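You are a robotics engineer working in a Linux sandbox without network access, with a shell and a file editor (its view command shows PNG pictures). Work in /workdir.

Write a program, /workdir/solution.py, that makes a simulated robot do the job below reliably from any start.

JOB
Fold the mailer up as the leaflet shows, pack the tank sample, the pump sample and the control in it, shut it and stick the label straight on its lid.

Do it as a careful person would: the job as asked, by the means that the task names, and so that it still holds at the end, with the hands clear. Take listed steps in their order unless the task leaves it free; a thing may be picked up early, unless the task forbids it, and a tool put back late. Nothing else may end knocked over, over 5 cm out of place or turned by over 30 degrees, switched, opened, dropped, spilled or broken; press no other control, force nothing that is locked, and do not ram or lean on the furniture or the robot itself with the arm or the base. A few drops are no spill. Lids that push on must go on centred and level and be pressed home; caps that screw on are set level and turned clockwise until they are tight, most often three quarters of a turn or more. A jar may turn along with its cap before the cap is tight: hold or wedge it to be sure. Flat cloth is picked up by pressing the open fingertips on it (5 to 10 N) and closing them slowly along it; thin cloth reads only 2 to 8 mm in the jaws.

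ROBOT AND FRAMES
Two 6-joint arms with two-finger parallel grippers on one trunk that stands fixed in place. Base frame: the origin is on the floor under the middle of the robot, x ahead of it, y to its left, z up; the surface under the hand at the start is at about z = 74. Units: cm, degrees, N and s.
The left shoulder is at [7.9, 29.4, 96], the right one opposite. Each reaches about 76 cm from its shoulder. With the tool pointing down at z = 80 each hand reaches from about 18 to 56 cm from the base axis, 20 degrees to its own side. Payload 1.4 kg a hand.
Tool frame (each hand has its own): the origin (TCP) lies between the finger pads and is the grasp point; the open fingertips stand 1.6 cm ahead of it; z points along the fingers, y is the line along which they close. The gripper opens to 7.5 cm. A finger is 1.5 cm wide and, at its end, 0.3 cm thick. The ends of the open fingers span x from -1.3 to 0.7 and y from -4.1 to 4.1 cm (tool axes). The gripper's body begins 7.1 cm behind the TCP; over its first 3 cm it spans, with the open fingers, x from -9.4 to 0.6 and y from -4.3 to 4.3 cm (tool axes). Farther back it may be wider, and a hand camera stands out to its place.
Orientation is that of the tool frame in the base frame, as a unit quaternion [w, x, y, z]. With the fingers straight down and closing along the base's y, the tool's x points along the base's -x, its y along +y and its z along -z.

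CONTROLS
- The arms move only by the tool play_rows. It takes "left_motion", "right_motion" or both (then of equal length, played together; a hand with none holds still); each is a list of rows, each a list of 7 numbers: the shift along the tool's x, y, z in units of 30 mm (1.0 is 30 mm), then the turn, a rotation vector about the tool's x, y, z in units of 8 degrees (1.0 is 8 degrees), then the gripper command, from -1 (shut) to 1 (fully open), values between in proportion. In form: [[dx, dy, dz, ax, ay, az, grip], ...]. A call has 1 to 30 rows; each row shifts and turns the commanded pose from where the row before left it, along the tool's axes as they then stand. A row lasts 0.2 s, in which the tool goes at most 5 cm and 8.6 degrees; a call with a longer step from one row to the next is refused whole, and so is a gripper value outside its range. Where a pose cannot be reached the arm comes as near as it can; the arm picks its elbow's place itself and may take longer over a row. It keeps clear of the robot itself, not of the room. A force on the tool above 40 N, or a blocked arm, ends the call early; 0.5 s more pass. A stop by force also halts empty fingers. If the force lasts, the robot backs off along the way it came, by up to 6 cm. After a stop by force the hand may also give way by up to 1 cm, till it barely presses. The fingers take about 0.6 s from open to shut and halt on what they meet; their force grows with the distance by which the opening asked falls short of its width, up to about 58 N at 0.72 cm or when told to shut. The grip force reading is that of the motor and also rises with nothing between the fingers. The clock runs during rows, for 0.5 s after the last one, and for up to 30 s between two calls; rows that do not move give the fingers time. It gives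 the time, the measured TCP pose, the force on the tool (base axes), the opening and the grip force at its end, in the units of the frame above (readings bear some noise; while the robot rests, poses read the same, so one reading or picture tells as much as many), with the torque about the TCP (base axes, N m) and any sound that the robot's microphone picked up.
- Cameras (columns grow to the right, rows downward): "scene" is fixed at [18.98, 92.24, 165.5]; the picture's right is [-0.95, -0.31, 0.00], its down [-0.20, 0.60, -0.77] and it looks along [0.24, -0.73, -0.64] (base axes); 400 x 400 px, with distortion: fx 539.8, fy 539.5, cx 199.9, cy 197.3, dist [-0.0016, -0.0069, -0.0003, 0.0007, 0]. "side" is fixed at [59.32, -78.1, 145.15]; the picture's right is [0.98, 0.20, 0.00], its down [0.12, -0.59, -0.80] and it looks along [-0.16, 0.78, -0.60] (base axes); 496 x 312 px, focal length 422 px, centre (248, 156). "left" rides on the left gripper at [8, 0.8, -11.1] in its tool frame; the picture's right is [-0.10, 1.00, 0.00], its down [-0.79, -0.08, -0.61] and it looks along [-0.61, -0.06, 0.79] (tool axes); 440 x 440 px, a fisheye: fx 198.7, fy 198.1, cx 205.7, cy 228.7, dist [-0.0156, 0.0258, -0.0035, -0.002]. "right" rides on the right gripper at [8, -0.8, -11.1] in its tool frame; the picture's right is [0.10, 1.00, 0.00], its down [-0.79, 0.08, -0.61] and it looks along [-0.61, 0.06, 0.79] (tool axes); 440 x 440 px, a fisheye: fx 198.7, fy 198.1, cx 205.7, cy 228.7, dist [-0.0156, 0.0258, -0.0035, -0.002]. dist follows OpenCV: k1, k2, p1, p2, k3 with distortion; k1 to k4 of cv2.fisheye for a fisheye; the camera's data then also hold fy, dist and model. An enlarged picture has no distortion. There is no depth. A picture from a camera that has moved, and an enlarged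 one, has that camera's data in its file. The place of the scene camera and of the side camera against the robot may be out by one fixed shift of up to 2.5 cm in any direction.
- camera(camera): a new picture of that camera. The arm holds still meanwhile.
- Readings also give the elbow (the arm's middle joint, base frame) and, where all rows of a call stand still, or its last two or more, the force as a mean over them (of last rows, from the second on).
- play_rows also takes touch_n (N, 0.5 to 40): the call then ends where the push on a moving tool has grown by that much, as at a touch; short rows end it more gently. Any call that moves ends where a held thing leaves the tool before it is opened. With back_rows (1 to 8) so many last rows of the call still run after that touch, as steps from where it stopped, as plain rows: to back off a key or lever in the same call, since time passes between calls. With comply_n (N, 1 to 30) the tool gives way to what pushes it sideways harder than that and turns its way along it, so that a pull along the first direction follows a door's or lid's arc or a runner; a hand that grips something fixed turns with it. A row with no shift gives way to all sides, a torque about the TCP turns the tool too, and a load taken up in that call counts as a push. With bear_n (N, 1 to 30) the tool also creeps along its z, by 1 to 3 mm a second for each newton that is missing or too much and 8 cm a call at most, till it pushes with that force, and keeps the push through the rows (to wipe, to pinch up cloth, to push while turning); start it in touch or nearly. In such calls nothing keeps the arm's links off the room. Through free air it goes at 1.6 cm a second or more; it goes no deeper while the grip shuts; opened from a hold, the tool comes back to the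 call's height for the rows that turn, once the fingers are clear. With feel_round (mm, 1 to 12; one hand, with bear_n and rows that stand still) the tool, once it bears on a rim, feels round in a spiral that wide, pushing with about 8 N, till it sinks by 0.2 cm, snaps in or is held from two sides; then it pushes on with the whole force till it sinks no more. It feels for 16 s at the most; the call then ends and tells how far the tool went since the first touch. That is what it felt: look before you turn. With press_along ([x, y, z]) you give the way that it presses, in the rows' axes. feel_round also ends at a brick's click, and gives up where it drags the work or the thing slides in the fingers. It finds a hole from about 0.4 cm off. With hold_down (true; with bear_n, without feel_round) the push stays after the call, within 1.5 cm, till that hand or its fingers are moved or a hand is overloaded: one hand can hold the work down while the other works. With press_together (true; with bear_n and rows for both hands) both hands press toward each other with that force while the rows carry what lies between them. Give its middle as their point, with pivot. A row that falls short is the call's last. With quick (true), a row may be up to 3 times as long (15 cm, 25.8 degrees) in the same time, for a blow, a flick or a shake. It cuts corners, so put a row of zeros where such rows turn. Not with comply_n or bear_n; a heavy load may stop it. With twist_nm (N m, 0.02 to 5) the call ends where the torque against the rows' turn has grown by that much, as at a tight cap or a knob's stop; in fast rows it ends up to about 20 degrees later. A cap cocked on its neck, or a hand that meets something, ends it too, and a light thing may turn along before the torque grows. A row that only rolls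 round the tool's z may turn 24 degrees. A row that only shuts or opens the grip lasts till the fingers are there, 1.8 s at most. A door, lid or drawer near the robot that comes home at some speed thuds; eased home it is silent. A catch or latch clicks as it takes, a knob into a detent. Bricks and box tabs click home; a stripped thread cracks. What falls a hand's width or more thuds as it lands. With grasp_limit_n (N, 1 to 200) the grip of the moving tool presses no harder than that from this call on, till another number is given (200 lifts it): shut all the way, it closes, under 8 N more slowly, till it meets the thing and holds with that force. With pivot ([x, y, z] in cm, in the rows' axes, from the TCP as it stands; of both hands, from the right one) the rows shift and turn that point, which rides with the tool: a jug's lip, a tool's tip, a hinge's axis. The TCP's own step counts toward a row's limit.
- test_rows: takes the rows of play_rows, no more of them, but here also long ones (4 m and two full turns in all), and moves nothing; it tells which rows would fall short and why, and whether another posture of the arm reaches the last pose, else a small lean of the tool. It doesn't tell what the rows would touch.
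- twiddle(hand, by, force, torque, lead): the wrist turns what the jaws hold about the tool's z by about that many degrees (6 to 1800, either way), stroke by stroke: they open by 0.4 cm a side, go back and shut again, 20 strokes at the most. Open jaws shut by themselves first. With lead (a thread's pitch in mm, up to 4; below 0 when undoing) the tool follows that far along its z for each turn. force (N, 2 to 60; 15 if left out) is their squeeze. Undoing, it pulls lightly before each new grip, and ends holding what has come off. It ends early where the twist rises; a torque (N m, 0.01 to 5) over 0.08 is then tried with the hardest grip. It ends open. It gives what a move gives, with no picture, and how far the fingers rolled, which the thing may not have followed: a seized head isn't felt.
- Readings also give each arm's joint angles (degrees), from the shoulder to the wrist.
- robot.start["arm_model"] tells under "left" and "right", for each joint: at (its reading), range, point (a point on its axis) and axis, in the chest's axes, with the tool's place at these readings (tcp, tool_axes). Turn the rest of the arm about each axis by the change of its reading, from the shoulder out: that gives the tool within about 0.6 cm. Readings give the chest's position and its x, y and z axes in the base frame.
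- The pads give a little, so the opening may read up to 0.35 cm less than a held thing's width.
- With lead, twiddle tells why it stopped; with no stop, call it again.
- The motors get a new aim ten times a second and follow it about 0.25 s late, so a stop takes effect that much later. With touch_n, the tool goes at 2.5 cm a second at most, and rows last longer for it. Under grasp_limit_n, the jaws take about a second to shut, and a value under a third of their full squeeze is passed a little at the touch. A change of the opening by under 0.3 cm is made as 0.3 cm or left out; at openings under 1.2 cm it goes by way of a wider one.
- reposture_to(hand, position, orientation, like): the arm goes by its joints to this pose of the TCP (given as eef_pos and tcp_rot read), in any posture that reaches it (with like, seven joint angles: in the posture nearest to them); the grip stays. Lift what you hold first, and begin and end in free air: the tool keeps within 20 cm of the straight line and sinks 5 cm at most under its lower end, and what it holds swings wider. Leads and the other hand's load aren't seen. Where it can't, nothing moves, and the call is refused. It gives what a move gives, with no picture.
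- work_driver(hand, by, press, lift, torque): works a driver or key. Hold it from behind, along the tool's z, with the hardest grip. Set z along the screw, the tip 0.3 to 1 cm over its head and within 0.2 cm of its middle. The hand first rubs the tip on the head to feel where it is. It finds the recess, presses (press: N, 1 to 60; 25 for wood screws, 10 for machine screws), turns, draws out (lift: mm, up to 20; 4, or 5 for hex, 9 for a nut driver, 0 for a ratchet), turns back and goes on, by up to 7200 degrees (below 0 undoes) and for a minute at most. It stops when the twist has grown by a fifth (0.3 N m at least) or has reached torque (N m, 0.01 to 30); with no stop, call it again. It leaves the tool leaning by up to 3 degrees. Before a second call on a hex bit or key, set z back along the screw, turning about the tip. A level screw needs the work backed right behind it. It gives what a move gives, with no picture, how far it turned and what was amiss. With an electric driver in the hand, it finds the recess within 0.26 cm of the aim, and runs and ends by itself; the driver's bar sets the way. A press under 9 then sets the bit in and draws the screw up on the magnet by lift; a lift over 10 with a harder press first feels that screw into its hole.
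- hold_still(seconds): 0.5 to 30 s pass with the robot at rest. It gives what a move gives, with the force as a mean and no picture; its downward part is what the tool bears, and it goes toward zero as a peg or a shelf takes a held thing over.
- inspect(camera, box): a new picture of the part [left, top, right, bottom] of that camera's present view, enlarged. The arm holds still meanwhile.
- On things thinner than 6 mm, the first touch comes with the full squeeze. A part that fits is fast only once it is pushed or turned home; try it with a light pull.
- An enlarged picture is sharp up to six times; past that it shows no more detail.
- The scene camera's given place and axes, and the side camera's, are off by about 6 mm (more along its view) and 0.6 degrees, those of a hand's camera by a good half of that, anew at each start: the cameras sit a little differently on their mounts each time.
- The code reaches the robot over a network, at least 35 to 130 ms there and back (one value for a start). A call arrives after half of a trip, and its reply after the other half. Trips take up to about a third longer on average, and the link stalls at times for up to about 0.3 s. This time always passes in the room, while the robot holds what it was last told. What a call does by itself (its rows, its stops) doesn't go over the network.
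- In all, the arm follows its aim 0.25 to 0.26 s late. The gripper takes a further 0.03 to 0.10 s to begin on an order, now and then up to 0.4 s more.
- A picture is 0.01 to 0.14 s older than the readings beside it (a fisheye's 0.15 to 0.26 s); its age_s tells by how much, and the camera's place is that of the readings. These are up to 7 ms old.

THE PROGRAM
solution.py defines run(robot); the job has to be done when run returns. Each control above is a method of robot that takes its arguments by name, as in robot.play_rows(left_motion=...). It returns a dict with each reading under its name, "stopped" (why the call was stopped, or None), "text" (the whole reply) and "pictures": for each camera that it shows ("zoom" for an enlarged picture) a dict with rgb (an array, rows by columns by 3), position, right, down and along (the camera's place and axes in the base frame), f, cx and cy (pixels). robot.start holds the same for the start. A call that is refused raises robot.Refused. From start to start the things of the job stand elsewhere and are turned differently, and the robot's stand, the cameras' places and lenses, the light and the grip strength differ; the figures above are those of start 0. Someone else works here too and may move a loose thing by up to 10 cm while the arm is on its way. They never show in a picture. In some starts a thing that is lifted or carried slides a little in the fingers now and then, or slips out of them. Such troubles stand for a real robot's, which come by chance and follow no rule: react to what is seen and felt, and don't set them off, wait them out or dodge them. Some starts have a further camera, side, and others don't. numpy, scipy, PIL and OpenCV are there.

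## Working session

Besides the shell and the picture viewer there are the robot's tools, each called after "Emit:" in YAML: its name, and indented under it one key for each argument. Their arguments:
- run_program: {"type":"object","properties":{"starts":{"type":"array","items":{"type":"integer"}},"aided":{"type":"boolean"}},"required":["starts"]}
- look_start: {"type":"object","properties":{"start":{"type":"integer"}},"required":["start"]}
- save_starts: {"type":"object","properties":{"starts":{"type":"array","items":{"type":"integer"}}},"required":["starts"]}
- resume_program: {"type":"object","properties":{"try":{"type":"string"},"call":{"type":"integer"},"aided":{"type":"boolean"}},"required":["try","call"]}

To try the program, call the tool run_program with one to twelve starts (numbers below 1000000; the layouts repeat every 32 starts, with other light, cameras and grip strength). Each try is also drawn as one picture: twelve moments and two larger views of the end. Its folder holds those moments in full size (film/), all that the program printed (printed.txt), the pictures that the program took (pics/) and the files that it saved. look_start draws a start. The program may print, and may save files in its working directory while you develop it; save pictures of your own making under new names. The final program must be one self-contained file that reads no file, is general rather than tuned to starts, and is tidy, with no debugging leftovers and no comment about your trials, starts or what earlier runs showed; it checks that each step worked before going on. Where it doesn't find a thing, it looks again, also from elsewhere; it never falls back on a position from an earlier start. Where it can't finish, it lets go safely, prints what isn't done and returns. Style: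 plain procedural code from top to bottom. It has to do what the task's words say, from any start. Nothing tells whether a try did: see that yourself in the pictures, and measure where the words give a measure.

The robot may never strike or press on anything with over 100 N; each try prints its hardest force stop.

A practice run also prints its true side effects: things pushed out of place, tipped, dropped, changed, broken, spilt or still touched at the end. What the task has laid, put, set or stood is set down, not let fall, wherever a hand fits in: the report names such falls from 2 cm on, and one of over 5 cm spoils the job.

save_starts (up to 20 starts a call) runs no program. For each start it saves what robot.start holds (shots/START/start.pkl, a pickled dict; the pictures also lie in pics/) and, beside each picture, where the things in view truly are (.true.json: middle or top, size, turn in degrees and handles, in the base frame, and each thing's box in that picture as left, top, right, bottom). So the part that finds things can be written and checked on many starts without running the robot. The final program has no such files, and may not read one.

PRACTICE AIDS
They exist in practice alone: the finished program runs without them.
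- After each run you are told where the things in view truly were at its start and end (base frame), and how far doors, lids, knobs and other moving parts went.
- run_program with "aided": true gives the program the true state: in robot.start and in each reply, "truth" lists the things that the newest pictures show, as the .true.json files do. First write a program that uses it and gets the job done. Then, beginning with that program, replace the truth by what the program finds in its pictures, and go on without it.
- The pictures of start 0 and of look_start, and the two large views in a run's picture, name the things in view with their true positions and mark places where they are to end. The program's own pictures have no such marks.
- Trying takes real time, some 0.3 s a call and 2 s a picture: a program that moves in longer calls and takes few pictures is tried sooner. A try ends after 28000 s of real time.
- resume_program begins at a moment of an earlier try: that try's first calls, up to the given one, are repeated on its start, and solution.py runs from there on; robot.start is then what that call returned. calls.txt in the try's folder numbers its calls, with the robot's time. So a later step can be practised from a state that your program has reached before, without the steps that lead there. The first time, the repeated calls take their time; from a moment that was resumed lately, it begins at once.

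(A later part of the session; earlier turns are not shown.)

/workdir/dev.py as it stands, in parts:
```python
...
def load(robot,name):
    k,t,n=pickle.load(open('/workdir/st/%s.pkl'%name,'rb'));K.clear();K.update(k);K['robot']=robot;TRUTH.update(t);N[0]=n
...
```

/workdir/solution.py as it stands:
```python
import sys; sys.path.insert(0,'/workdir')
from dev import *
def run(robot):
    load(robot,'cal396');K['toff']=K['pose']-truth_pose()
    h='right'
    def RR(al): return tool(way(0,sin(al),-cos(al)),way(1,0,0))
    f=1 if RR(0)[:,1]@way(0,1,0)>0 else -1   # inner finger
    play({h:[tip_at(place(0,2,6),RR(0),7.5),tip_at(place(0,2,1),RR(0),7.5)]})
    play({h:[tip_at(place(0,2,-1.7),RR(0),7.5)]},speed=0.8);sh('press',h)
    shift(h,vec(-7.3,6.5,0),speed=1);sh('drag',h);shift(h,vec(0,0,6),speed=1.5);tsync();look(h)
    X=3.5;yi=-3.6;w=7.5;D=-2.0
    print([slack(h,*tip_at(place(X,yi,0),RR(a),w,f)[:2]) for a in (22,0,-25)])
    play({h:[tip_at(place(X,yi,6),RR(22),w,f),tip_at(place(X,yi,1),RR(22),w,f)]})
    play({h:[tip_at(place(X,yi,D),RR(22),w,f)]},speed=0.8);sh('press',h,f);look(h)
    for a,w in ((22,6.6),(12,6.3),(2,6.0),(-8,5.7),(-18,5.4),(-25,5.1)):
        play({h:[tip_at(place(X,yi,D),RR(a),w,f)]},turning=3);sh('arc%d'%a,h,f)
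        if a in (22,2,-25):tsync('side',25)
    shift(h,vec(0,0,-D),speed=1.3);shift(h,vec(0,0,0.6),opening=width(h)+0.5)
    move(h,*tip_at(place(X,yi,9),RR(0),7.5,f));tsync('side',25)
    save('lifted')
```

```bash
cd /workdir; ls; wc -l src/*.py dev.py solution.py; cat src/a_core.py
```

```text
__pycache__
calan.py
calan2.py
calan3.py
dev.py
fing.py
kin.py
lib.py
mont.py
pics
pics.sh
runs
shots
solution.py
src
st
st_a.pkl
start0
t_find.py
t_top.py
v
vis.py
  262 src/a_core.py
  235 src/b_cam.py
   70 src/c_survey.py
   18 src/d_mailer.py
   51 dev.py
   20 solution.py
  656 total
"""Fold a roll-end mailer, pack three sample jars in it, shut it and label it."""
import cv2
import numpy as np
from scipy.ndimage import map_coordinates
from scipy.optimize import least_squares
from scipy.spatial.transform import Rotation

HANDS = ('left', 'right')
SIDE = {'left': 1, 'right': -1}
TABLE = 74.0
UP = np.array([0.0, 0.0, 1.0])
JOINTS = [0, 1, 3, 4, 5, 6]
OPEN, SHUT = 7.5, 0.08

# All that the program knows: readings, commanded poses, calibration and the mailer's state.
K = {}


class Trouble(Exception):
    """A step that cannot be finished."""


# ---------------------------------------------------------------- geometry

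def vec(*v):
    return np.array(v, float)


def unit(v):
    v = np.asarray(v, float)
    return v / np.linalg.norm(v)


def cross(a, b):
    return np.array([a[1] * b[2] - a[2] * b[1], a[2] * b[0] - a[0] * b[2], a[0] * b[1] - a[1] * b[0]])


def turn(v):
    """Rotation matrix of a rotation vector."""
    return cv2.Rodrigues(np.asarray(v, float))[0]


def spin(axis, degrees):
    return turn(unit(axis) * np.radians(degrees))


def rotvec(R):
    v = vec(R[2, 1] - R[1, 2], R[0, 2] - R[2, 0], R[1, 0] - R[0, 1]) / 2
    s, c = np.linalg.norm(v), (np.trace(R) - 1) / 2
    if c < -0.9:
        return Rotation.from_matrix(R).as_rotvec()
    return v if s < 1e-9 else v * np.arctan2(s, c) / s


def angle_between(A, B):
    return np.degrees(np.linalg.norm(rotvec(A.T @ B)))


def wrap(degrees):
    return (degrees + 180) % 360 - 180


def sin(degrees):
    return np.sin(np.radians(degrees))


def cos(degrees):
    return np.cos(np.radians(degrees))


def tool(fingers, camera_side):
    """Tool axes from the way the fingers point and the side that the hand camera is on."""
    z = unit(fingers)
    x = unit(np.asarray(camera_side, float) - z * np.dot(camera_side, z))
    return np.column_stack([x, cross(z, x), z])


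# ---------------------------------------------------------------- arm model

def read_arm(model, chest):
    u, _, v = np.linalg.svd(np.array(model['tool_axes']).T)
    return dict(at=np.radians(model['at'])[JOINTS], range=np.radians(model['range'])[JOINTS],
                point=np.array(model['point'])[JOINTS] + chest, axis=[unit(model['axis'][j]) for j in JOINTS],
                tcp=np.array(model['tcp']) + chest, axes=u @ v)


def forward(hand, q):
    """Nominal tool pose for joint angles, with each joint's point and axis."""
    arm = K['arm'][hand]
    R, t = np.eye(3), np.zeros(3)
    points, axes = np.empty((6, 3)), np.empty((6, 3))
    for j in range(6):
        p, a = arm['point'][j], arm['axis'][j]
        points[j], axes[j] = R @ p + t, R @ a
        Q = turn(a * (q[j] - arm['at'][j]))
        t = t + R @ (p - Q @ p)
        R = R @ Q
    return R @ arm['tcp'] + t, R @ arm['axes'], points, axes


def inverse(hand, p, R, q):
    """Joint angles for a nominal pose, and by how much (cm) they miss it."""
    limits = K['arm'][hand]['range']
    for _ in range(40):
        a, A, points, axes = forward(hand, q)
        error = np.r_[p - a, 15 * rotvec(R @ A.T)]
        if np.linalg.norm(error) < 0.02:
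            break
        J = np.vstack([np.cross(axes, a - points).T, 15 * axes.T])
        step = np.linalg.solve(J.T @ J + 0.3 * np.eye(6), J.T @ error)
        new = np.clip(q + step * min(1, 0.4 / np.abs(step).max()), limits[:, 0], limits[:, 1])
        if np.abs(new - q).max() < 1e-4:
            break
        q = new
    return q, np.linalg.norm(error)


# An arm's error: joint offsets, shift and turn of its mount, give of the joints under their
# own weight, shift and turn of the hand camera. These are the values to expect and their spread.
ERROR_MEAN = np.r_[np.zeros(6), 0, 0, 0, 0, -0.018, 0, np.radians([0, 0.05, 0.1, 0.3, 0.15, 0]), np.zeros(6)]
ERROR_SPREAD = np.r_[np.radians([0.6, 0.9, 1.2, 4.5, 2.5, 2.5]), 1.2, 0.6, 0.4, 0.006, 0.012, 0.004,
                     np.radians([0.001, 0.05, 0.15, 0.2, 0.2, 0.001]), 0.35, 0.35, 0.4, 0.006, 0.006, 0.006]


def weight_torques(points, axes, p, R):
    masses = ((1.2, (points[1] + points[2]) / 2), (0.9, (points[2] + points[3]) / 2),
              (0.45, (points[3] + points[4]) / 2), (0.4, points[5]), (0.7, p + R @ vec(-4, 0, -10)))
    torques = np.zeros(6)
    for j in range(1, 6):
        arm = sum(m * (c - points[j]) for m, c in masses[j - 1:])
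        torques[j] = 0.0981 * (arm[0] * axes[j][1] - arm[1] * axes[j][0])
    return torques


def true_pose(hand, p, R, q, error=None):
    """Where the tool truly is when it reads (p, R) at joint angles q."""
    e = K['error'][hand] if error is None else error
    a, A, points, axes = forward(hand, q)
    b, B, _, _ = forward(hand, q + e[:6] + e[12:18] * weight_torques(points, axes, a, A))
    mount, foot = turn(e[9:12]), K['arm'][hand]['point'][0]
    return foot + e[6:9] + mount @ (b + p - a - foot), mount @ B @ A.T @ R


def reading_for(hand, p, R, q):
    """The reading at which the tool truly is at (p, R), with its joint angles and their miss."""
    a, A, _, _ = forward(hand, q)
    for _ in range(4):
        b, B = true_pose(hand, a, A, q)
        if np.linalg.norm(p - b) + 0.25 * angle_between(B, R) < 0.03:
            return a, A, q, 0.0
        a, A = a + p - b, R @ B.T @ A
        q, miss = inverse(hand, a, A, q)
    return a, A, q, miss


def reading(hand):
    r = K['last']
    w, x, y, z = r[hand + '_tcp_rot']
    return (np.array(r[hand + '_eef_pos'], float), Rotation.from_quat([x, y, z, w]).as_matrix(),
            np.radians(r[hand + '_joint angles'])[JOINTS])


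def where(hand):
    return true_pose(hand, *reading(hand))


def width(hand):
    return K['last'][hand + '_width']


def slack(hand, p, R):
    """Degrees that the joints have left at a pose; below 0 if it is out of reach."""
    arm = K['arm'][hand]
    foot = arm['point'][0]
    start = np.radians([-SIDE[hand] * np.degrees(np.arctan2(p[1] - foot[1], p[0] - foot[0])), 35, 100, 30, 90, 0])
    _, _, q, miss = reading_for(hand, p, R, start)
    if miss > 0.1:
        return -10 * miss
    room = np.degrees(np.minimum(q - arm['range'][:, 0], arm['range'][:, 1] - q))
    return (room - [0, 0, 12, 0, 8, 0]).min()


# ---------------------------------------------------------------- moving

def call(name, **arguments):
    reply = getattr(K['robot'], name)(**arguments)
    if 't' in reply:
        K['last'] = {key: value for key, value in reply.items() if key != 'pictures'}
    return reply


def begin(robot):
    start = robot.start
    K.clear()
    K.update(robot=robot, last=start, command={}, goal={}, opening={hand: OPEN for hand in HANDS},
             arm={hand: read_arm(start['arm_model'][hand], np.array(start['chest position'])) for hand in HANDS},
             error={hand: ERROR_MEAN.copy() for hand in HANDS},
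             pose=None, lie=0, lies={}, sights=[], tips={}, mount={}, fixed={})
    for hand in HANDS:
        resume_from_reading(hand)


def resume_from_reading(hand):
    K['command'][hand] = reading(hand)
    K['goal'][hand] = where(hand)


def play(paths, speed=4.0, turning=8.0, rest=0, **options):
    """Move hands together through equally many true poses (p, R, opening or None); speeds are per row.

    Returns whether all rows ran as asked."""
    hands = list(paths)
    rows, marks = {hand: [] for hand in hands}, {hand: [] for hand in hands}
    goal, command, opening = dict(K['goal']), dict(K['command']), dict(K['opening'])

    def add_row(hand, p, R):
        a, A, q = command[hand]
        b, B, q, _ = reading_for(hand, p, R, q)
        shift, twist = A.T @ (b - a), np.degrees(rotvec(A.T @ B))
        part = min(1, 4.95 / max(np.linalg.norm(shift), 1e-6), 8.55 / max(np.linalg.norm(twist), 1e-6))
        command[hand] = a + A @ shift * part, A @ turn(np.radians(twist) * part), q
        grip = float(np.clip(opening[hand] / OPEN * 2 - 1, -1, 1))
        rows[hand].append([*(shift * part / 3).tolist(), *(twist * part / 8).tolist(), grip])
        marks[hand].append((command[hand], (p, R), opening[hand]))

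    for stops in zip(*paths.values()):
        count = 1
        for hand, (p, R, _) in zip(hands, stops):
            count = max(count, np.linalg.norm(p - goal[hand][0]) / speed, angle_between(goal[hand][1], R) / turning)
        count = int(np.ceil(count - 1e-6))
        for hand, (p, R, wide) in zip(hands, stops):
            a, A = goal[hand]
            opening[hand] = opening[hand] if wide is None else wide
            for f in np.arange(1, count + 1) / count:
                add_row(hand, a + (p - a) * f, A @ turn(rotvec(A.T @ R) * f))
            goal[hand] = p, R
    for hand in hands:
        rows[hand] += [[0.0] * 6 + rows[hand][-1][6:]] * rest
        marks[hand] += marks[hand][-1:] * rest
    total = len(rows[hands[0]])
    for first in range(0, total, 30):
        reply = call('play_rows', **{hand + '_motion': rows[hand][first:first + 30] for hand in hands}, **options)
        cut = bool(reply['stopped']) or 'out of reach' in reply['text']
        for hand in hands:
            K['command'][hand], K['goal'][hand], K['opening'][hand] = marks[hand][min(first + 30, total) - 1]
            if cut or 'bear_n' in options:
                resume_from_reading(hand)
        if cut:
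            return False
    return True


def move(hand, p, R=None, opening=None, **options):
    return play({hand: [(p, K['goal'][hand][1] if R is None else R, opening)]}, **options)


def shift(hand, by, **options):
    return move(hand, K['goal'][hand][0] + by, **options)


def set_jaws(hand, opening, rest=2, **options):
    return move(hand, K['goal'][hand][0], None, opening, rest=rest, **options)
```

```bash
cd /workdir; cat src/b_cam.py src/c_survey.py src/d_mailer.py dev.py; cat solution.py
```

```text
# ---------------------------------------------------------------- cameras

def view_of(picture):
    """A picture with its camera as a place and a matrix of the axes right, down and along."""
    u, _, v = np.linalg.svd(np.column_stack([picture['right'], picture['down'], picture['along']]))
    return dict(rgb=picture['rgb'], p=np.array(picture['position'], float), R=u @ v,
                f=vec(picture['f'], picture.get('fy', picture['f'])), c=vec(picture['cx'], picture['cy']) - 0.5,
                fisheye=picture['dist'] if picture.get('model') == 'fisheye' else None)


def project(view, points):
    X = (np.atleast_2d(points) - view['p']) @ view['R']
    if view['fisheye'] is None:
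        return X[:, :2] / np.maximum(X[:, 2:], 1e-3) * view['f'] + view['c']
    k = view['fisheye']
    r = np.hypot(X[:, 0], X[:, 1]) + 1e-9
    t = np.minimum(np.arctan2(r, X[:, 2]), 1.45)
    s = t * t
    return X[:, :2] * (t * (1 + s * (k[0] + s * (k[1] + s * (k[2] + s * k[3])))) / r)[:, None] * view['f'] + view['c']


def rays(view, pixels):
    m = (np.atleast_2d(pixels) - view['c']) / view['f']
    r = np.linalg.norm(m, axis=1) + 1e-9
    t = np.arctan(r)
    if view['fisheye'] is not None:
        k, t = view['fisheye'], r
        for _ in range(5):
            s = np.minimum(t * t, 2.1)
            t = r / (1 + s * (k[0] + s * (k[1] + s * (k[2] + s * k[3]))))
    return np.column_stack([m * (np.sin(t) / r)[:, None], np.cos(t)]) @ view['R'].T


def on_level(view, pixels, z):
    d = rays(view, pixels)
    return view['p'] + d * ((z - view['p'][2]) / np.minimum(d[:, 2], -1e-3))[:, None]


def in_picture(view, pixels):
    h, w = view['rgb'].shape[:2]
    inside = (pixels[:, 0] > 3) & (pixels[:, 0] < w - 4) & (pixels[:, 1] > 3) & (pixels[:, 1] < h - 4)
    if view['fisheye'] is not None:
        inside &= np.linalg.norm((pixels - view['c']) / view['f'], axis=1) < 1.07
    return inside


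def nudged(view, x):
    """The view with its camera shifted by x[:3] and turned by x[3:]."""
    return dict(view, p=view['p'] + x[:3], R=turn(x[3:]) @ view['R'])


def hand_view(hand, picture):
    """A hand camera's picture with the readings and the camera's given place in the tool frame."""
    view = view_of(picture)
    p, R, q = reading(hand)
    view.update(hand=hand, reading=(p, R, q), width=width(hand), mount=(R.T @ (view['p'] - p), R.T @ view['R']))
    return placed(view)


def placed(view, error=None):
    """A hand camera's view, put where the calibration says that the camera is."""
    e = K['error'][view['hand']] if error is None else error
    p, R = true_pose(view['hand'], *view['reading'], e)
    return dict(view, p=p + R @ (view['mount'][0] + e[18:21]), R=R @ turn(e[21:24]) @ view['mount'][1], tool=(p, R))


def look(camera):
    picture = call('camera', camera=camera)['pictures'][camera]
    if camera in HANDS:
        return hand_view(camera, picture)
    return nudged(view_of(picture), K['fixed'].get(camera, np.zeros(6)))


def blueness(rgb):
    f = rgb.astype(np.float32)
    return cv2.GaussianBlur(f[..., 2] - f[..., 0], (0, 0), 0.6)


def sample(image, pixels):
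    return map_coordinates(image, [pixels[..., 1], pixels[..., 0]], order=1, mode='nearest')


def find_steps(image, pixels, normals, reach):
    """The strongest fall of the image along each normal: its place, its height and the value before it."""
    s = np.arange(-reach - 3, reach + 3.01, 0.5)
    profile = sample(image, pixels[:, None] + s[None, :, None] * normals[:, None])
    fall, s = (profile[:, :-4] - profile[:, 4:])[:, 4:-4], s[6:-6]
    k = np.clip(np.argmax(fall * (1 - 0.3 * (s / reach) ** 2), 1), 1, len(s) - 2)
    i = np.arange(len(pixels))
    a, b, c = fall[i, k - 1], fall[i, k], fall[i, k + 1]
    offset = s[k] + 0.25 * np.clip((a - c) / np.minimum(a - 2 * b + c, -1e-3), -1, 1)
    return pixels + offset[:, None] * normals, b, profile[i, k + 1]


def picture_normals(view, points, tangents, outward):
    """Pixels of edge points and the edges' normals in the picture, toward the side of `outward`."""
    u = project(view, points)
    t = project(view, points + 0.05 * tangents) - u
    n = np.column_stack([t[:, 1], -t[:, 0]]) / (np.linalg.norm(t, axis=1)[:, None] + 1e-9)
    return u, n * np.where(((project(view, points + 0.05 * outward) - u) * n).sum(1) < 0, -1, 1)[:, None]


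# ---------------------------------------------------------------- the flat blank and calibration

# Half of the blank's outline, in runs, in the mailer's frame: x across, y toward the lid.
OUTLINE = [[(1.0, -10.87), (8.53, -10.87)],
           [(8.53, -10.7), (10.67, -10.53), (13.2, -9.07), (13.2, -5.78)],
           [(13.4, -5.25), (14.69, -5.25)], [(14.69, -4.85), (20.88, -4.53), (20.88, -1.0)],
           [(20.88, 1.0), (20.88, 4.53), (14.69, 4.85)], [(14.69, 5.25), (13.4, 5.25)],
           [(13.2, 5.78), (13.2, 9.07), (10.67, 10.53), (9.2, 10.65)],
           [(8.9, 11.45), (9.95, 12.1), (11.0, 13.1), (11.9, 14.25), (12.6, 15.35), (12.6, 18.41), (7.77, 20.2)],
           [(7.27, 20.9), (7.27, 23.7), (7.1, 24.55), (6.62, 25.28), (5.9, 25.76), (5.07, 25.93), (0.0, 25.93)]]
CARD = 0.3


def blank_edges():
    points, normals = [], []
    for run_ in OUTLINE:
        for a, b in zip(np.array(run_[:-1]), np.array(run_[1:])):
            length = np.linalg.norm(b - a)
            d, count = (b - a) / length, max(1, int((length - 0.4) / 0.5))
            for f in (np.arange(count) + 0.5) / count:
                p = a + d * (0.2 + f * (length - 0.4))
                points += [(s * p[0], p[1], CARD) for s in (1, -1)]
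                normals += [(s * d[1], -d[0], 0) for s in (1, -1)]
    return np.array(points), np.array(normals)


def frame_of(pose):
    """Origin and axes of something that lies on the table at (x, y, degrees)."""
    return vec(pose[0], pose[1], TABLE), spin(UP, pose[2])


def fit_camera_to_blank(view, pose, reaches):
    """Move the camera till the blank's outline fits: the view, the fit's weight matrix and the edge points used."""
    origin, axes = frame_of(pose)
    points, normals = blank_edges()
    points, normals = origin + points @ axes.T, normals @ axes.T
    blue, bright = blueness(view['rgb']), view['rgb'].max(2).astype(np.float32)
    x = np.zeros(6)
    for reach in reaches:
        u, n = picture_normals(nudged(view, x), points, np.cross(normals, UP), normals)
        found, fall, before = find_steps(blue, u, n, reach)
        good = (fall > np.maximum(10, 0.3 * before)) & (before > 15) & in_picture(view, found)
        good &= sample(bright, found + 3 * n) > 0.5 * sample(bright, found - 2.5 * n)
        fit = least_squares(lambda x: np.r_[((project(nudged(view, x), points[good]) - found[good]) * n[good]).sum(1),
                                            x[:3] / 4, x[3:] / 0.2], x, loss='cauchy', f_scale=max(0.4, reach / 5))
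        x = fit.x
    count = int((np.abs(fit.fun[:-6]) < 0.7).sum())
    return nudged(view, x), fit.jac.T @ fit.jac / 0.6 ** 2, count if count > 0.8 * good.sum() else 0


# A finger's outline as its own camera sees it, from the pad's plane outward.
FINGER = np.array([[0.7, 2.6, -5.6], [0.62, 0.73, -1.25], [0.62, 0.2, 1.55], [0.62, 0, 1.6], [-0.55, 0, 1.6], [-2.9, 0, -1.2]])
FINGER_BIAS = vec(0, 0.07, 0.13)


def fingertip_shift(views):
    """By how much the camera's given place is off, judged at the open fingertips in several pictures."""
    points, tangents, outward = [], [], []
    for a, b, parts, side in ((0, 1, np.linspace(0.3, 0.9, 8), 1), (1, 2, np.linspace(0.15, 0.85, 8), 1),
                              (3, 4, np.linspace(0.35, 0.75, 3), -1), (4, 5, np.linspace(0.15, 0.9, 8), -1)):
        for f in parts:
            for s in (1, -1):
                points.append((FINGER[a] + (FINGER[b] - FINGER[a]) * f + vec(0, views[0]['width'] / 2, 0)) * (1, s, 1))
                tangents.append(unit(FINGER[b] - FINGER[a]) * (1, s, 1))
                outward.append(vec(0, s * side, 0))
    points, tangents, outward = np.array(points), np.array(tangents), np.array(outward)
    view = dict(views[0], p=views[0]['mount'][0], R=views[0]['mount'][1])
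    dark = -cv2.GaussianBlur(np.mean([v['rgb'].max(2) for v in views], 0).astype(np.float32), (0, 0), 0.6)
    x = np.zeros(6)
    for reach in (9, 6, 3, 2):
        u, n = picture_normals(nudged(view, x), points, tangents, outward)
        found, fall, _ = find_steps(dark, u, n, reach)
        good = fall > 10
        fit = least_squares(lambda x: np.r_[((project(nudged(view, x), points[good]) - found[good]) * n[good]).sum(1),
                                            x[:3] * 0.7, x[3:] * 50], x, loss='cauchy', f_scale=max(0.4, reach / 4))
        x = fit.x
    if (np.abs(fit.fun[:-6]) < 0.6).sum() < 0.6 * len(points):
        return None
    return x[:3] + cross(x[3:], vec(0, 0, 1.6) - view['p']) - FINGER_BIAS


def sight_blank(view, reaches):
    """Keep where a hand camera stands against the flat blank, for the calibration."""
    fitted, weight, count = fit_camera_to_blank(view, K['pose'], reaches)
    if count < 70:
        return False
    origin, axes = frame_of(K['pose'])
    spread = np.linalg.inv(weight) + np.diag([0.08 ** 2] * 3 + [0.0025 ** 2] * 3)
    K['sights'].append(dict(view=dict(view, rgb=None), p=axes.T @ (fitted['p'] - origin), R=axes.T @ fitted['R'],
                            weight=np.linalg.cholesky(np.linalg.inv(spread)).T, lie=K['lie']))
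    return True


def calibrate():
    """Fit both arms' errors and each lie of the blank to all sightings."""
    lies = sorted({s['lie'] for s in K['sights']})
    K['lies'][K['lie']] = K['pose']
    x = np.r_[np.concatenate([(K['error'][hand] - ERROR_MEAN) / ERROR_SPREAD for hand in HANDS]),
              np.concatenate([K['lies'][lie] for lie in lies])]

    def sight_misfit(x, sight):
        k, j = 24 * HANDS.index(sight['view']['hand']), 48 + 3 * lies.index(sight['lie'])
        view = placed(sight['view'], ERROR_MEAN + ERROR_SPREAD * x[k:k + 24])
        origin, axes = frame_of(x[j:j + 3])
        return sight['weight'] @ np.r_[origin + axes @ sight['p'] - view['p'], rotvec(axes @ sight['R'] @ view['R'].T)]

    for _ in range(3):
        rows, values = [np.eye(48, len(x))], [x[:48]]
        for k, hand in enumerate(HANDS):
            if K['tips'].get(hand) is not None:
                lever = vec(0, 0, 1.6) - K['mount'][hand]
                row = np.zeros((3, len(x)))
                row[:, 24 * k + 18:24 * k + 24] = np.hstack([np.eye(3), np.cross(np.eye(3), lever).T]) * ERROR_SPREAD[18:]
                rows.append(row / 0.06)
                values.append((row @ x - K['tips'][hand]) / 0.06)
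        for sight in K['sights']:
            k, j = 24 * HANDS.index(sight['view']['hand']), 48 + 3 * lies.index(sight['lie'])
            value, row = sight_misfit(x, sight), np.zeros((6, len(x)))
            for i in [*range(k, k + 24), *range(j, j + 3)]:
                row[:, i] = (sight_misfit(x + 1e-3 * np.eye(1, len(x), i)[0], sight) - value) / 1e-3
            sight['misfit'] = np.linalg.norm(value)
            trust = 1.0 if len(K['sights']) < 5 else min(1, (5 / max(sight['misfit'], 1e-6)) ** 0.5)
            rows.append(row * trust)
            values.append(value * trust)
        x = x - np.linalg.lstsq(np.vstack(rows), np.concatenate(values), rcond=None)[0]
    for k, hand in enumerate(HANDS):
        K['error'][hand] = ERROR_MEAN + ERROR_SPREAD * x[24 * k:24 * k + 24]
        K['goal'][hand] = true_pose(hand, *K['command'][hand])
    for k, lie in enumerate(lies):
        K['lies'][lie] = x[48 + 3 * k:51 + 3 * k]
    K['pose'] = K['lies'][K['lie']]


# ---------------------------------------------------------------- finding the blank

def blue_score(rgb):
    """1 where a picture shows blue card, -1 where it shows something else, 0 where it is too dark to tell."""
    f = cv2.GaussianBlur(rgb.astype(np.float32), (0, 0), 0.8)
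    tint = (f[..., 2] - f[..., 0]) / (f[..., 2] + f[..., 0] + 20)
    score = np.clip((tint - 0.13) / 0.06, -1, 1)
    return np.where((score < 0) & (f.max(2) < 55), 0, score).astype(np.float32)


def table_map(view, image, z=TABLE):
    """An image of a view laid onto a level plane: rows along x from 0, columns along y from -60, 0.5 cm apart."""
    x, y = np.mgrid[0:100:0.5, -60:70:0.5]
    points = np.column_stack([x.ravel(), y.ravel(), np.full(x.size, z)])
    u = project(view, points)
    seen = in_picture(view, u) & ((points - view['p']) @ view['R'][:, 2] > 0)
    return (sample(image, u) * seen).reshape(x.shape).astype(np.float32)


def search_blank(views, yaws):
    """The pose at which the blank's shape fits the blue in the views best, and the share of it that they show."""
    blue = np.clip(sum(table_map(view, blue_score(view['rgb'])) for view in views), -1, 1)
    half = np.array([p for run_ in OUTLINE for p in run_])
    outline = np.vstack([half, half[::-1] * (-1, 1)])
    best = (-np.inf, None)
    for yaw in yaws:
        shape = np.zeros((121, 121), np.float32)
        cv2.fillPoly(shape, [np.int32(np.round((outline @ spin(UP, yaw)[:2, :2].T * 2 + 60)[:, ::-1]))], 1)
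        scores = cv2.filter2D(blue, -1, 2 * shape - cv2.dilate(shape, np.ones((9, 9))), borderType=cv2.BORDER_CONSTANT)
        i, j = np.unravel_index(np.argmax(scores), scores.shape)
        if scores[i, j] / shape.sum() > best[0]:
            best = scores[i, j] / shape.sum(), vec(i / 2, j / 2 - 60, wrap(yaw))
    return best[1], best[0]


def aimed_at_blank(view):
    """The view moved over the table till the blank shows where it is taken to lie."""
    seen, _ = search_blank([view], K['pose'][2] + np.arange(-12, 13, 3))
    (a, A), (b, B) = frame_of(seen), frame_of(K['pose'])
    return dict(view, p=b + B @ A.T @ (view['p'] - a), R=B @ A.T @ view['R'])


def within_reach(hand, p, R, room=6):
    """The place nearest to p, toward the hand's shoulder, at which the tool can stand like this."""
    toward = unit(vec(14, 30 * SIDE[hand], p[2]) - p)
    return next((p + toward * d for d in range(0, 30, 2) if slack(hand, p + toward * d, R) > room), None)


def parking(hand):
    return vec(26, 40 * SIDE[hand], 98), tool(-UP, (-1, 0.3 * SIDE[hand], 0)), OPEN


def survey(hand):
    """Look at the flat blank from several sides, to learn where the hand truly is."""
    side, views = SIDE[hand], []
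    for ahead, inward, azimuth, height in ((0.1, 0.1, 170, 17), (0.7, 0.1, 180, 12), (0.5, 0.7, 130, 12), (0, 0.9, 90, 12),
                                           (0, 0.1, 95, 13), (0.3, 0.4, 215, 12)):
        R = tool((ahead, -side * inward, -1), (cos(azimuth), side * sin(azimuth), 0))
        origin, axes = frame_of(K['pose'])
        p = within_reach(hand, origin + 3 * axes[:, 1] + vec(-3, 3 * side, height), R)
        if p is None or not move(hand, p, R, OPEN, rest=1):
            continue
        views.append(look(hand))
        K['mount'][hand] = views[0]['mount'][0]
        if sight_blank(aimed_at_blank(views[-1]), (16, 10, 6, 3, 2)):
            calibrate()
    K['tips'][hand] = fingertip_shift(views)
    calibrate()


# ---------------------------------------------------------------- the mailer's frame

def place(x, y, z):
    """A point given in the mailer's frame."""
    origin, axes = frame_of(K['pose'])
    return origin + axes @ vec(x, y, z)


def way(x, y, z):
    """A direction given in the mailer's frame."""
    return frame_of(K['pose'])[1] @ vec(x, y, z)


def tip_at(point, R, opening=SHUT, finger=0, depth=1.6):
    """The stop at which a fingertip (finger 1 or -1 by its side along the tool's y, 0 for the middle) is at a point."""
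    return point - R @ vec(0, finger * opening / 2, depth), R, opening
# development helpers: loads the src files into this namespace
import glob,pickle,time,json,os
for _f in sorted(glob.glob('/workdir/src/*.py')): exec(compile(open(_f).read(),_f,'exec'))
np.set_printoptions(precision=2,suppress=True,linewidth=180)
TRUTH={};N=[0]
_call=call
def call(name,**a):
    r=_call(name,**a);N[0]+=1
    for t in r.get('truth',[]) or []: TRUTH[t['name']]=dict(t,n=N[0]) if ('pictures' in r and r['pictures']) or t['name'] not in TRUTH else dict(t,n=TRUTH[t['name']]['n'])
    if 'text' in r and name not in('camera','inspect'):
        ex=[l for l in r['text'].split('\n') if not (l.split(':')[0] in ('t','chest position','chest axes') or l.startswith(('left_','right_')) or 'joints allow' in l)]
        if ex: print('   !',N[0],' | '.join(ex)[:260])
    return r
def save(name):
    pickle.dump(({k:v for k,v in K.items() if k!='robot'},TRUTH,N[0]),open('/workdir/st/%s.pkl'%name,'wb'));print('saved',name,'at call',N[0])
def load(robot,name):
    k,t,n=pickle.load(open('/workdir/st/%s.pkl'%name,'rb'));K.clear();K.update(k);K['robot']=robot;TRUTH.update(t);N[0]=n
def truth_pose():
    t=TRUTH['mailer'];return vec(*t['centre'][:2],t['yaw'])
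def angles():
    t=TRUTH['mailer'];last=max(x['n'] for x in TRUTH.values())
    print('   T#%d'%N[0],t['centre'],t['yaw'],t['tilt'],' '.join('%s%s=%.0f'%('' if x['n']==last else '~',x['name'][7:].replace('right ','R').replace('left ','L').replace(' wall','').replace(' ',''),x['now']) for x in TRUTH.values() if 'now' in x and abs(x['now'])>0.9))
def show(tag,h,tip=(0,0,1.6)):
    p,R=where(h);g,G=K['goal'][h];o,M=frame_of(K['pose'])
    print('#%d %s %s t=%.0f tip=%s lag=%s/%.1f F=%s w=%.2f'%(N[0],tag,h,K['last']['t'],M.T@(p+R@vec(*tip)-o),M.T@(p-g),angle_between(R,G),M.T@K['last'][h+'_wrist_force'],width(h)))
def loadpic(f):
    f=f.replace('.png','').replace('.json',''); c=json.load(open(f+'.json'))
    c['rgb']=cv2.imread(f+'.png')[:,:,::-1].copy(); return c
def zoom(c,P,size):
    k=K['fixviews'][c]; u=project(k,np.asarray(P,float))[0]; s=size/2*k['f'][0]/np.linalg.norm(P-k['p']);H,W=k['rgb'].shape[:2]
    return call('inspect',camera=c,box=[int(max(0,u[0]-s)),int(max(0,u[1]-s)),int(min(W,u[0]+s)),int(min(H,u[1]+s))])['pictures']['zoom']
_play=play
def play(paths,**o):
    ok=_play(paths,**o)
    if ok:
        with open('lag.txt','a') as f:
            for h in paths:
                p,R,q=reading(h);a,A,_=K['command'][h];t,_,P,X=forward(h,q)
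                J=np.vstack([np.cross(X,t-P).T/100,X.T])
                dq=np.linalg.solve(J,np.r_[(p-a)/100,rotvec(R@A.T)]);tau=J.T@np.r_[K['last'][h+'_wrist_force'],K['last'][h+'_moment']]
                f.write(' '.join('%.4f'%v for v in [SIDE[h],*q,*dq,*tau])+'\n')
    return ok
def tsync(c='scene',size=45):
    """pose from the truth (dev only), through a zoom of a fixed camera"""
    zoom(c,place(0,3,4),size)
    K['pose']=truth_pose()+K['toff'];angles()
def tip(h,f=0):
    p,R=where(h);o,M=frame_of(K['pose']);return M.T@(p+R@vec(0,f*width(h)/2,1.6)-o)
def sh(t,h,f=0):
    p,R=where(h);g,G=K['goal'][h];o,M=frame_of(K['pose'])
    print('#%d %s %s tip=%s lag=%s/%.1f F=%s w=%.2f/%.0fN'%(N[0],t,h[0],tip(h,f),M.T@(p-g),angle_between(R,G),np.round(M.T@K['last'][h+'_wrist_force']),width(h),K['last'][h+'_gripper_force']))
import sys; sys.path.insert(0,'/workdir')
from dev import *
def run(robot):
    load(robot,'cal396');K['toff']=K['pose']-truth_pose()
    h='right'
    def RR(al): return tool(way(0,sin(al),-cos(al)),way(1,0,0))
    f=1 if RR(0)[:,1]@way(0,1,0)>0 else -1   # inner finger
    play({h:[tip_at(place(0,2,6),RR(0),7.5),tip_at(place(0,2,1),RR(0),7.5)]})
    play({h:[tip_at(place(0,2,-1.7),RR(0),7.5)]},speed=0.8);sh('press',h)
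    shift(h,vec(-7.3,6.5,0),speed=1);sh('drag',h);shift(h,vec(0,0,6),speed=1.5);tsync();look(h)
    X=3.5;yi=-3.6;w=7.5;D=-2.0
    print([slack(h,*tip_at(place(X,yi,0),RR(a),w,f)[:2]) for a in (22,0,-25)])
    play({h:[tip_at(place(X,yi,6),RR(22),w,f),tip_at(place(X,yi,1),RR(22),w,f)]})
    play({h:[tip_at(place(X,yi,D),RR(22),w,f)]},speed=0.8);sh('press',h,f);look(h)
    for a,w in ((22,6.6),(12,6.3),(2,6.0),(-8,5.7),(-18,5.4),(-25,5.1)):
        play({h:[tip_at(place(X,yi,D),RR(a),w,f)]},turning=3);sh('arc%d'%a,h,f)
        if a in (22,2,-25):tsync('side',25)
    shift(h,vec(0,0,-D),speed=1.3);shift(h,vec(0,0,0.6),opening=width(h)+0.5)
    move(h,*tip_at(place(X,yi,9),RR(0),7.5,f));tsync('side',25)
    save('lifted')
```

View /workdir/start0/pics/000_scene.png

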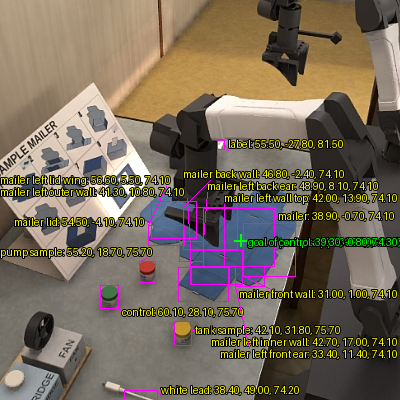

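```bash
cd /workdir; ls v pics shots | head -80; ls runs; cat shots/29/pics/000_scene.true.json | python3 -c "
import json,sys
d=json.load(sys.stdin)
for t in (d if isinstance(d,list) else d.get('things',d)): print(t)
"
```

```text
pics:

shots:
0
1
10
11
12
13
14
15
16
17
18
19
2
20
21
22
23
24
25
26
27
28
29
3
30
31
4
5
6
7
8
9

v:
a.png
b.png
cal2.pkl
flat.npy
003_start4
004_start0
005_start0
006_start0
007_start0
008_start0
009_start0
010_start4
011_start5
011_start7
012_start0
013_start0
013_start29
014_start29
015_start29
016_start29
017_start29
018_start29
019_start29
020_start29
021_start29
022_start29
023_start29
024_start29
{'name': 'mailer', 'centre': [39.6, -6.9, 74.1], 'size': [17.6, 10.3, 0.3], 'yaw': -90.0, 'tilt': 0, 'foot_top_z': [74.0, 74.3], 'box': [122, 221, 196, 278]}
{'name': 'tank sample', 'centre': [58.1, 24.5, 75.7], 'size': [3.6, 3.6, 3.4], 'yaw': -67.0, 'tilt': 0, 'foot_top_z': [74.0, 77.4]}
{'name': 'mailer inside', 'top': [40.0, -6.9, 74.3], 'size': [13.2, 7.6], 'yaw': -90.0}
{'name': 'pump sample', 'centre': [47.1, 17.0, 75.7], 'size': [3.6, 3.6, 3.4], 'yaw': -46.0, 'tilt': 0, 'foot_top_z': [74.0, 77.4], 'box': [139, 177, 146, 193]}
{'name': 'control', 'centre': [58.3, 9.7, 75.7], 'size': [3.6, 3.6, 3.4], 'yaw': 124.0, 'tilt': 0, 'foot_top_z': [74.0, 77.4], 'box': [190, 183, 203, 196]}
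{'name': 'label', 'centre': [48.1, -35.8, 81.5], 'size': [6.0, 8.0, 0.0], 'yaw': -74.0, 'tilt': 0, 'foot_top_z': [81.5, 81.6], 'box': [234, 271, 286, 308]}
{'name': 'mailer right outer wall', 'centre': [39.6, -18.6, 74.1], 'moves': 'turns', 'axis': [-1.0, 0.0, 0.0], 'pivot': [39.6, -15.7, 74.1], 'now': -0.0, 'shut_open': [90.0, 0.0], 'box': [152, 263, 208, 295]}
{'name': 'mailer right front ear', 'centre': [31.7, -17.6, 74.1], 'handles': [[32.1, -19.3, 74.1]], 'moves': 'turns', 'axis': [-1.0, 0.0, 0.0], 'pivot': [31.5, -15.4, 74.1], 'now': -0.0, 'shut_open': [90.0, 0.0], 'box': [127, 277, 159, 298]}
{'name': 'mailer right wall top', 'centre': [39.6, -21.9, 74.1], 'moves': 'turns', 'axis': [-1.0, 0.0, 0.0], 'pivot': [39.6, -21.5, 74.1], 'now': -0.0, 'shut_open': [90.0, 0.0], 'box': [165, 279, 207, 297]}
{'name': 'red lead', 'centre': [38.4, 56.0, 74.2], 'corners': [[29.8, 57.5, 74.2], [30.0, 54.6, 74.2], [48.3, 53.8, 74.6], [48.3, 58.2, 74.6]], 'top_z': 74.6, 'box': [86, 126, 104, 138]}
{'name': 'mailer right inner wall', 'centre': [39.6, -25.0, 74.1], 'handles': [[39.6, -27.1, 74.1]], 'moves': 'turns', 'axis': [-1.0, 0.0, 0.0], 'pivot': [39.6, -22.2, 74.1], 'now': -0.0, 'shut_open': [90.0, 0.0], 'box': [167, 280, 220, 314]}
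{'name': 'white lead', 'centre': [38.4, 44.0, 74.2], 'corners': [[30.2, 45.8, 74.2], [30.2, 42.1, 74.2], [48.3, 41.8, 74.6], [48.3, 46.2, 74.6]], 'top_z': 74.6, 'box': [73, 144, 108, 161]}
{'name': 'mailer front wall', 'centre': [31.6, -6.9, 74.1], 'moves': 'turns', 'axis': [0.0, 1.0, 0.0], 'pivot': [34.5, -6.9, 74.1], 'now': 0.0, 'shut_open': [90.0, 0.0], 'box': [99, 234, 151, 286]}
{'name': 'mailer right back ear', 'centre': [47.5, -17.6, 74.1], 'handles': [[47.1, -19.3, 74.1]], 'moves': 'turns', 'axis': [-1.0, 0.0, 0.0], 'pivot': [47.7, -15.4, 74.1], 'now': 0.0, 'shut_open': [90.0, 0.0], 'box': [196, 254, 221, 274]}
{'name': 'mailer back wall', 'centre': [47.7, -6.9, 74.1], 'moves': 'turns', 'axis': [0.0, -1.0, 0.0], 'pivot': [44.8, -6.9, 74.1], 'now': -0.0, 'shut_open': [90.0, 0.0], 'box': [163, 215, 217, 262]}
{'name': 'red plug', 'centre': [50.4, 53.8, 74.6], 'size': [1.3, 1.3, 4.6], 'yaw': -90.0, 'tilt': 90, 'foot_top_z': [74.0, 75.3], 'box': [104, 127, 118, 134]}
```

```bash
cd /workdir; for d in runs/00[3-9]* runs/01[0-2]*; do echo $d $(ls $d/pics 2>/dev/null | tr '\n' ' ' | sed 's/\.png//g; s/[0-9]*_[a-z]*\.json//g' | cut -c1-300); done; cat pics.sh; cat mont.py
```

```text
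runs/003_start4 000_left 000_right 000_scene 000_side 001_zoom 002_zoom 003_zoom 004_zoom 005_zoom 006_zoom 007_zoom
runs/004_start0 000_left 000_right 000_scene 000_side 028_left
runs/005_start0 000_left 000_right 000_scene 000_side 001_zoom 002_zoom 004_zoom 005_zoom 006_left 009_left 010_right 016_zoom 017_right 019_zoom 020_right
runs/006_start0 000_left 000_right 000_scene 000_side 014_right 016_right 018_right 020_right 023_right
runs/007_start0 000_left 000_right 000_scene 000_side 003_right 006_right 008_right 010_right 012_right 015_right 017_right 020_right 022_right 025_right 027_right
runs/008_start0 000_left 000_right 000_scene 000_side
runs/009_start0 000_left 000_right 000_scene 000_side 004_right 006_right 008_right 010_right 013_right 015_right 017_right 020_right 022_right 025_right 027_right
runs/010_start4 000_left 000_right 000_scene 000_side 001_zoom 002_zoom 003_zoom 004_zoom 005_zoom 006_zoom 007_zoom 008_zoom 009_zoom 010_zoom 011_zoom 012_zoom 013_zoom
runs/011_start5 000_left 000_right 000_scene 000_side 004_left 006_left 008_left 011_left 013_left 015_left 018_left 020_left 022_left 025_left 027_left 029_left 032_left 034_left 037_left 039_left 041_left 044_left 046_left 048_left 051_left 053_left 057_right 060_right 062_right 065_
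runs/011_start7 000_left 000_right 000_scene 000_side 004_left 006_left 008_left 011_left 013_left 015_left 018_left 020_left 022_left 025_left 027_left 029_left 032_left 034_left 037_left 039_left 041_left 044_left 046_left 048_left 051_left 053_left 057_right 059_right 061_right 064_
runs/012_start0 000_left 000_right 000_scene 000_side 003_left 004_zoom 007_left 008_zoom 009_zoom 011_zoom 012_zoom 015_zoom 016_zoom 018_zoom 019_zoom
#!/bin/bash
# usage: pics.sh cols scale [pattern] [rundir]
d=${4:-$(ls -d runs/* | tail -1)}
python3 mont.py v/a.png $1 $2 $(ls $d/pics/*.png | grep -v 000_ | grep -E "${3:-.}")
import sys,cv2,numpy as np
def mont(files,out,cols=2,scale=1.0,label=True):
    ims=[cv2.imread(f) if isinstance(f,str) else f for f in files]
    ims=[cv2.resize(i,None,fx=scale,fy=scale,interpolation=cv2.INTER_CUBIC) for i in ims]
    h=max(i.shape[0] for i in ims);w=max(i.shape[1] for i in ims)
    rows=(len(ims)+cols-1)//cols
    M=np.zeros((rows*h,cols*w,3),np.uint8)
    for k,i in enumerate(ims):
        if label and isinstance(files[k],str):
            i=i.copy();cv2.putText(i,'/'.join(files[k].split('/')[-3:]).replace('pics/','').replace('.png',''),(3,12),0,0.42,(0,255,255),1)
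        M[(k//cols)*h:(k//cols)*h+i.shape[0],(k%cols)*w:(k%cols)*w+i.shape[1]]=i
    cv2.imwrite(out,M)
if __name__=='__main__':
    mont(sys.argv[4:],sys.argv[1],int(sys.argv[2]),float(sys.argv[3]))
```

```bash
cd /workdir; ./pics.sh 4 0.5 zoom runs/003_start4; python3 -c "
import cv2; print(cv2.imread('v/a.png').shape)"
```

```text
(312, 992, 3)
```

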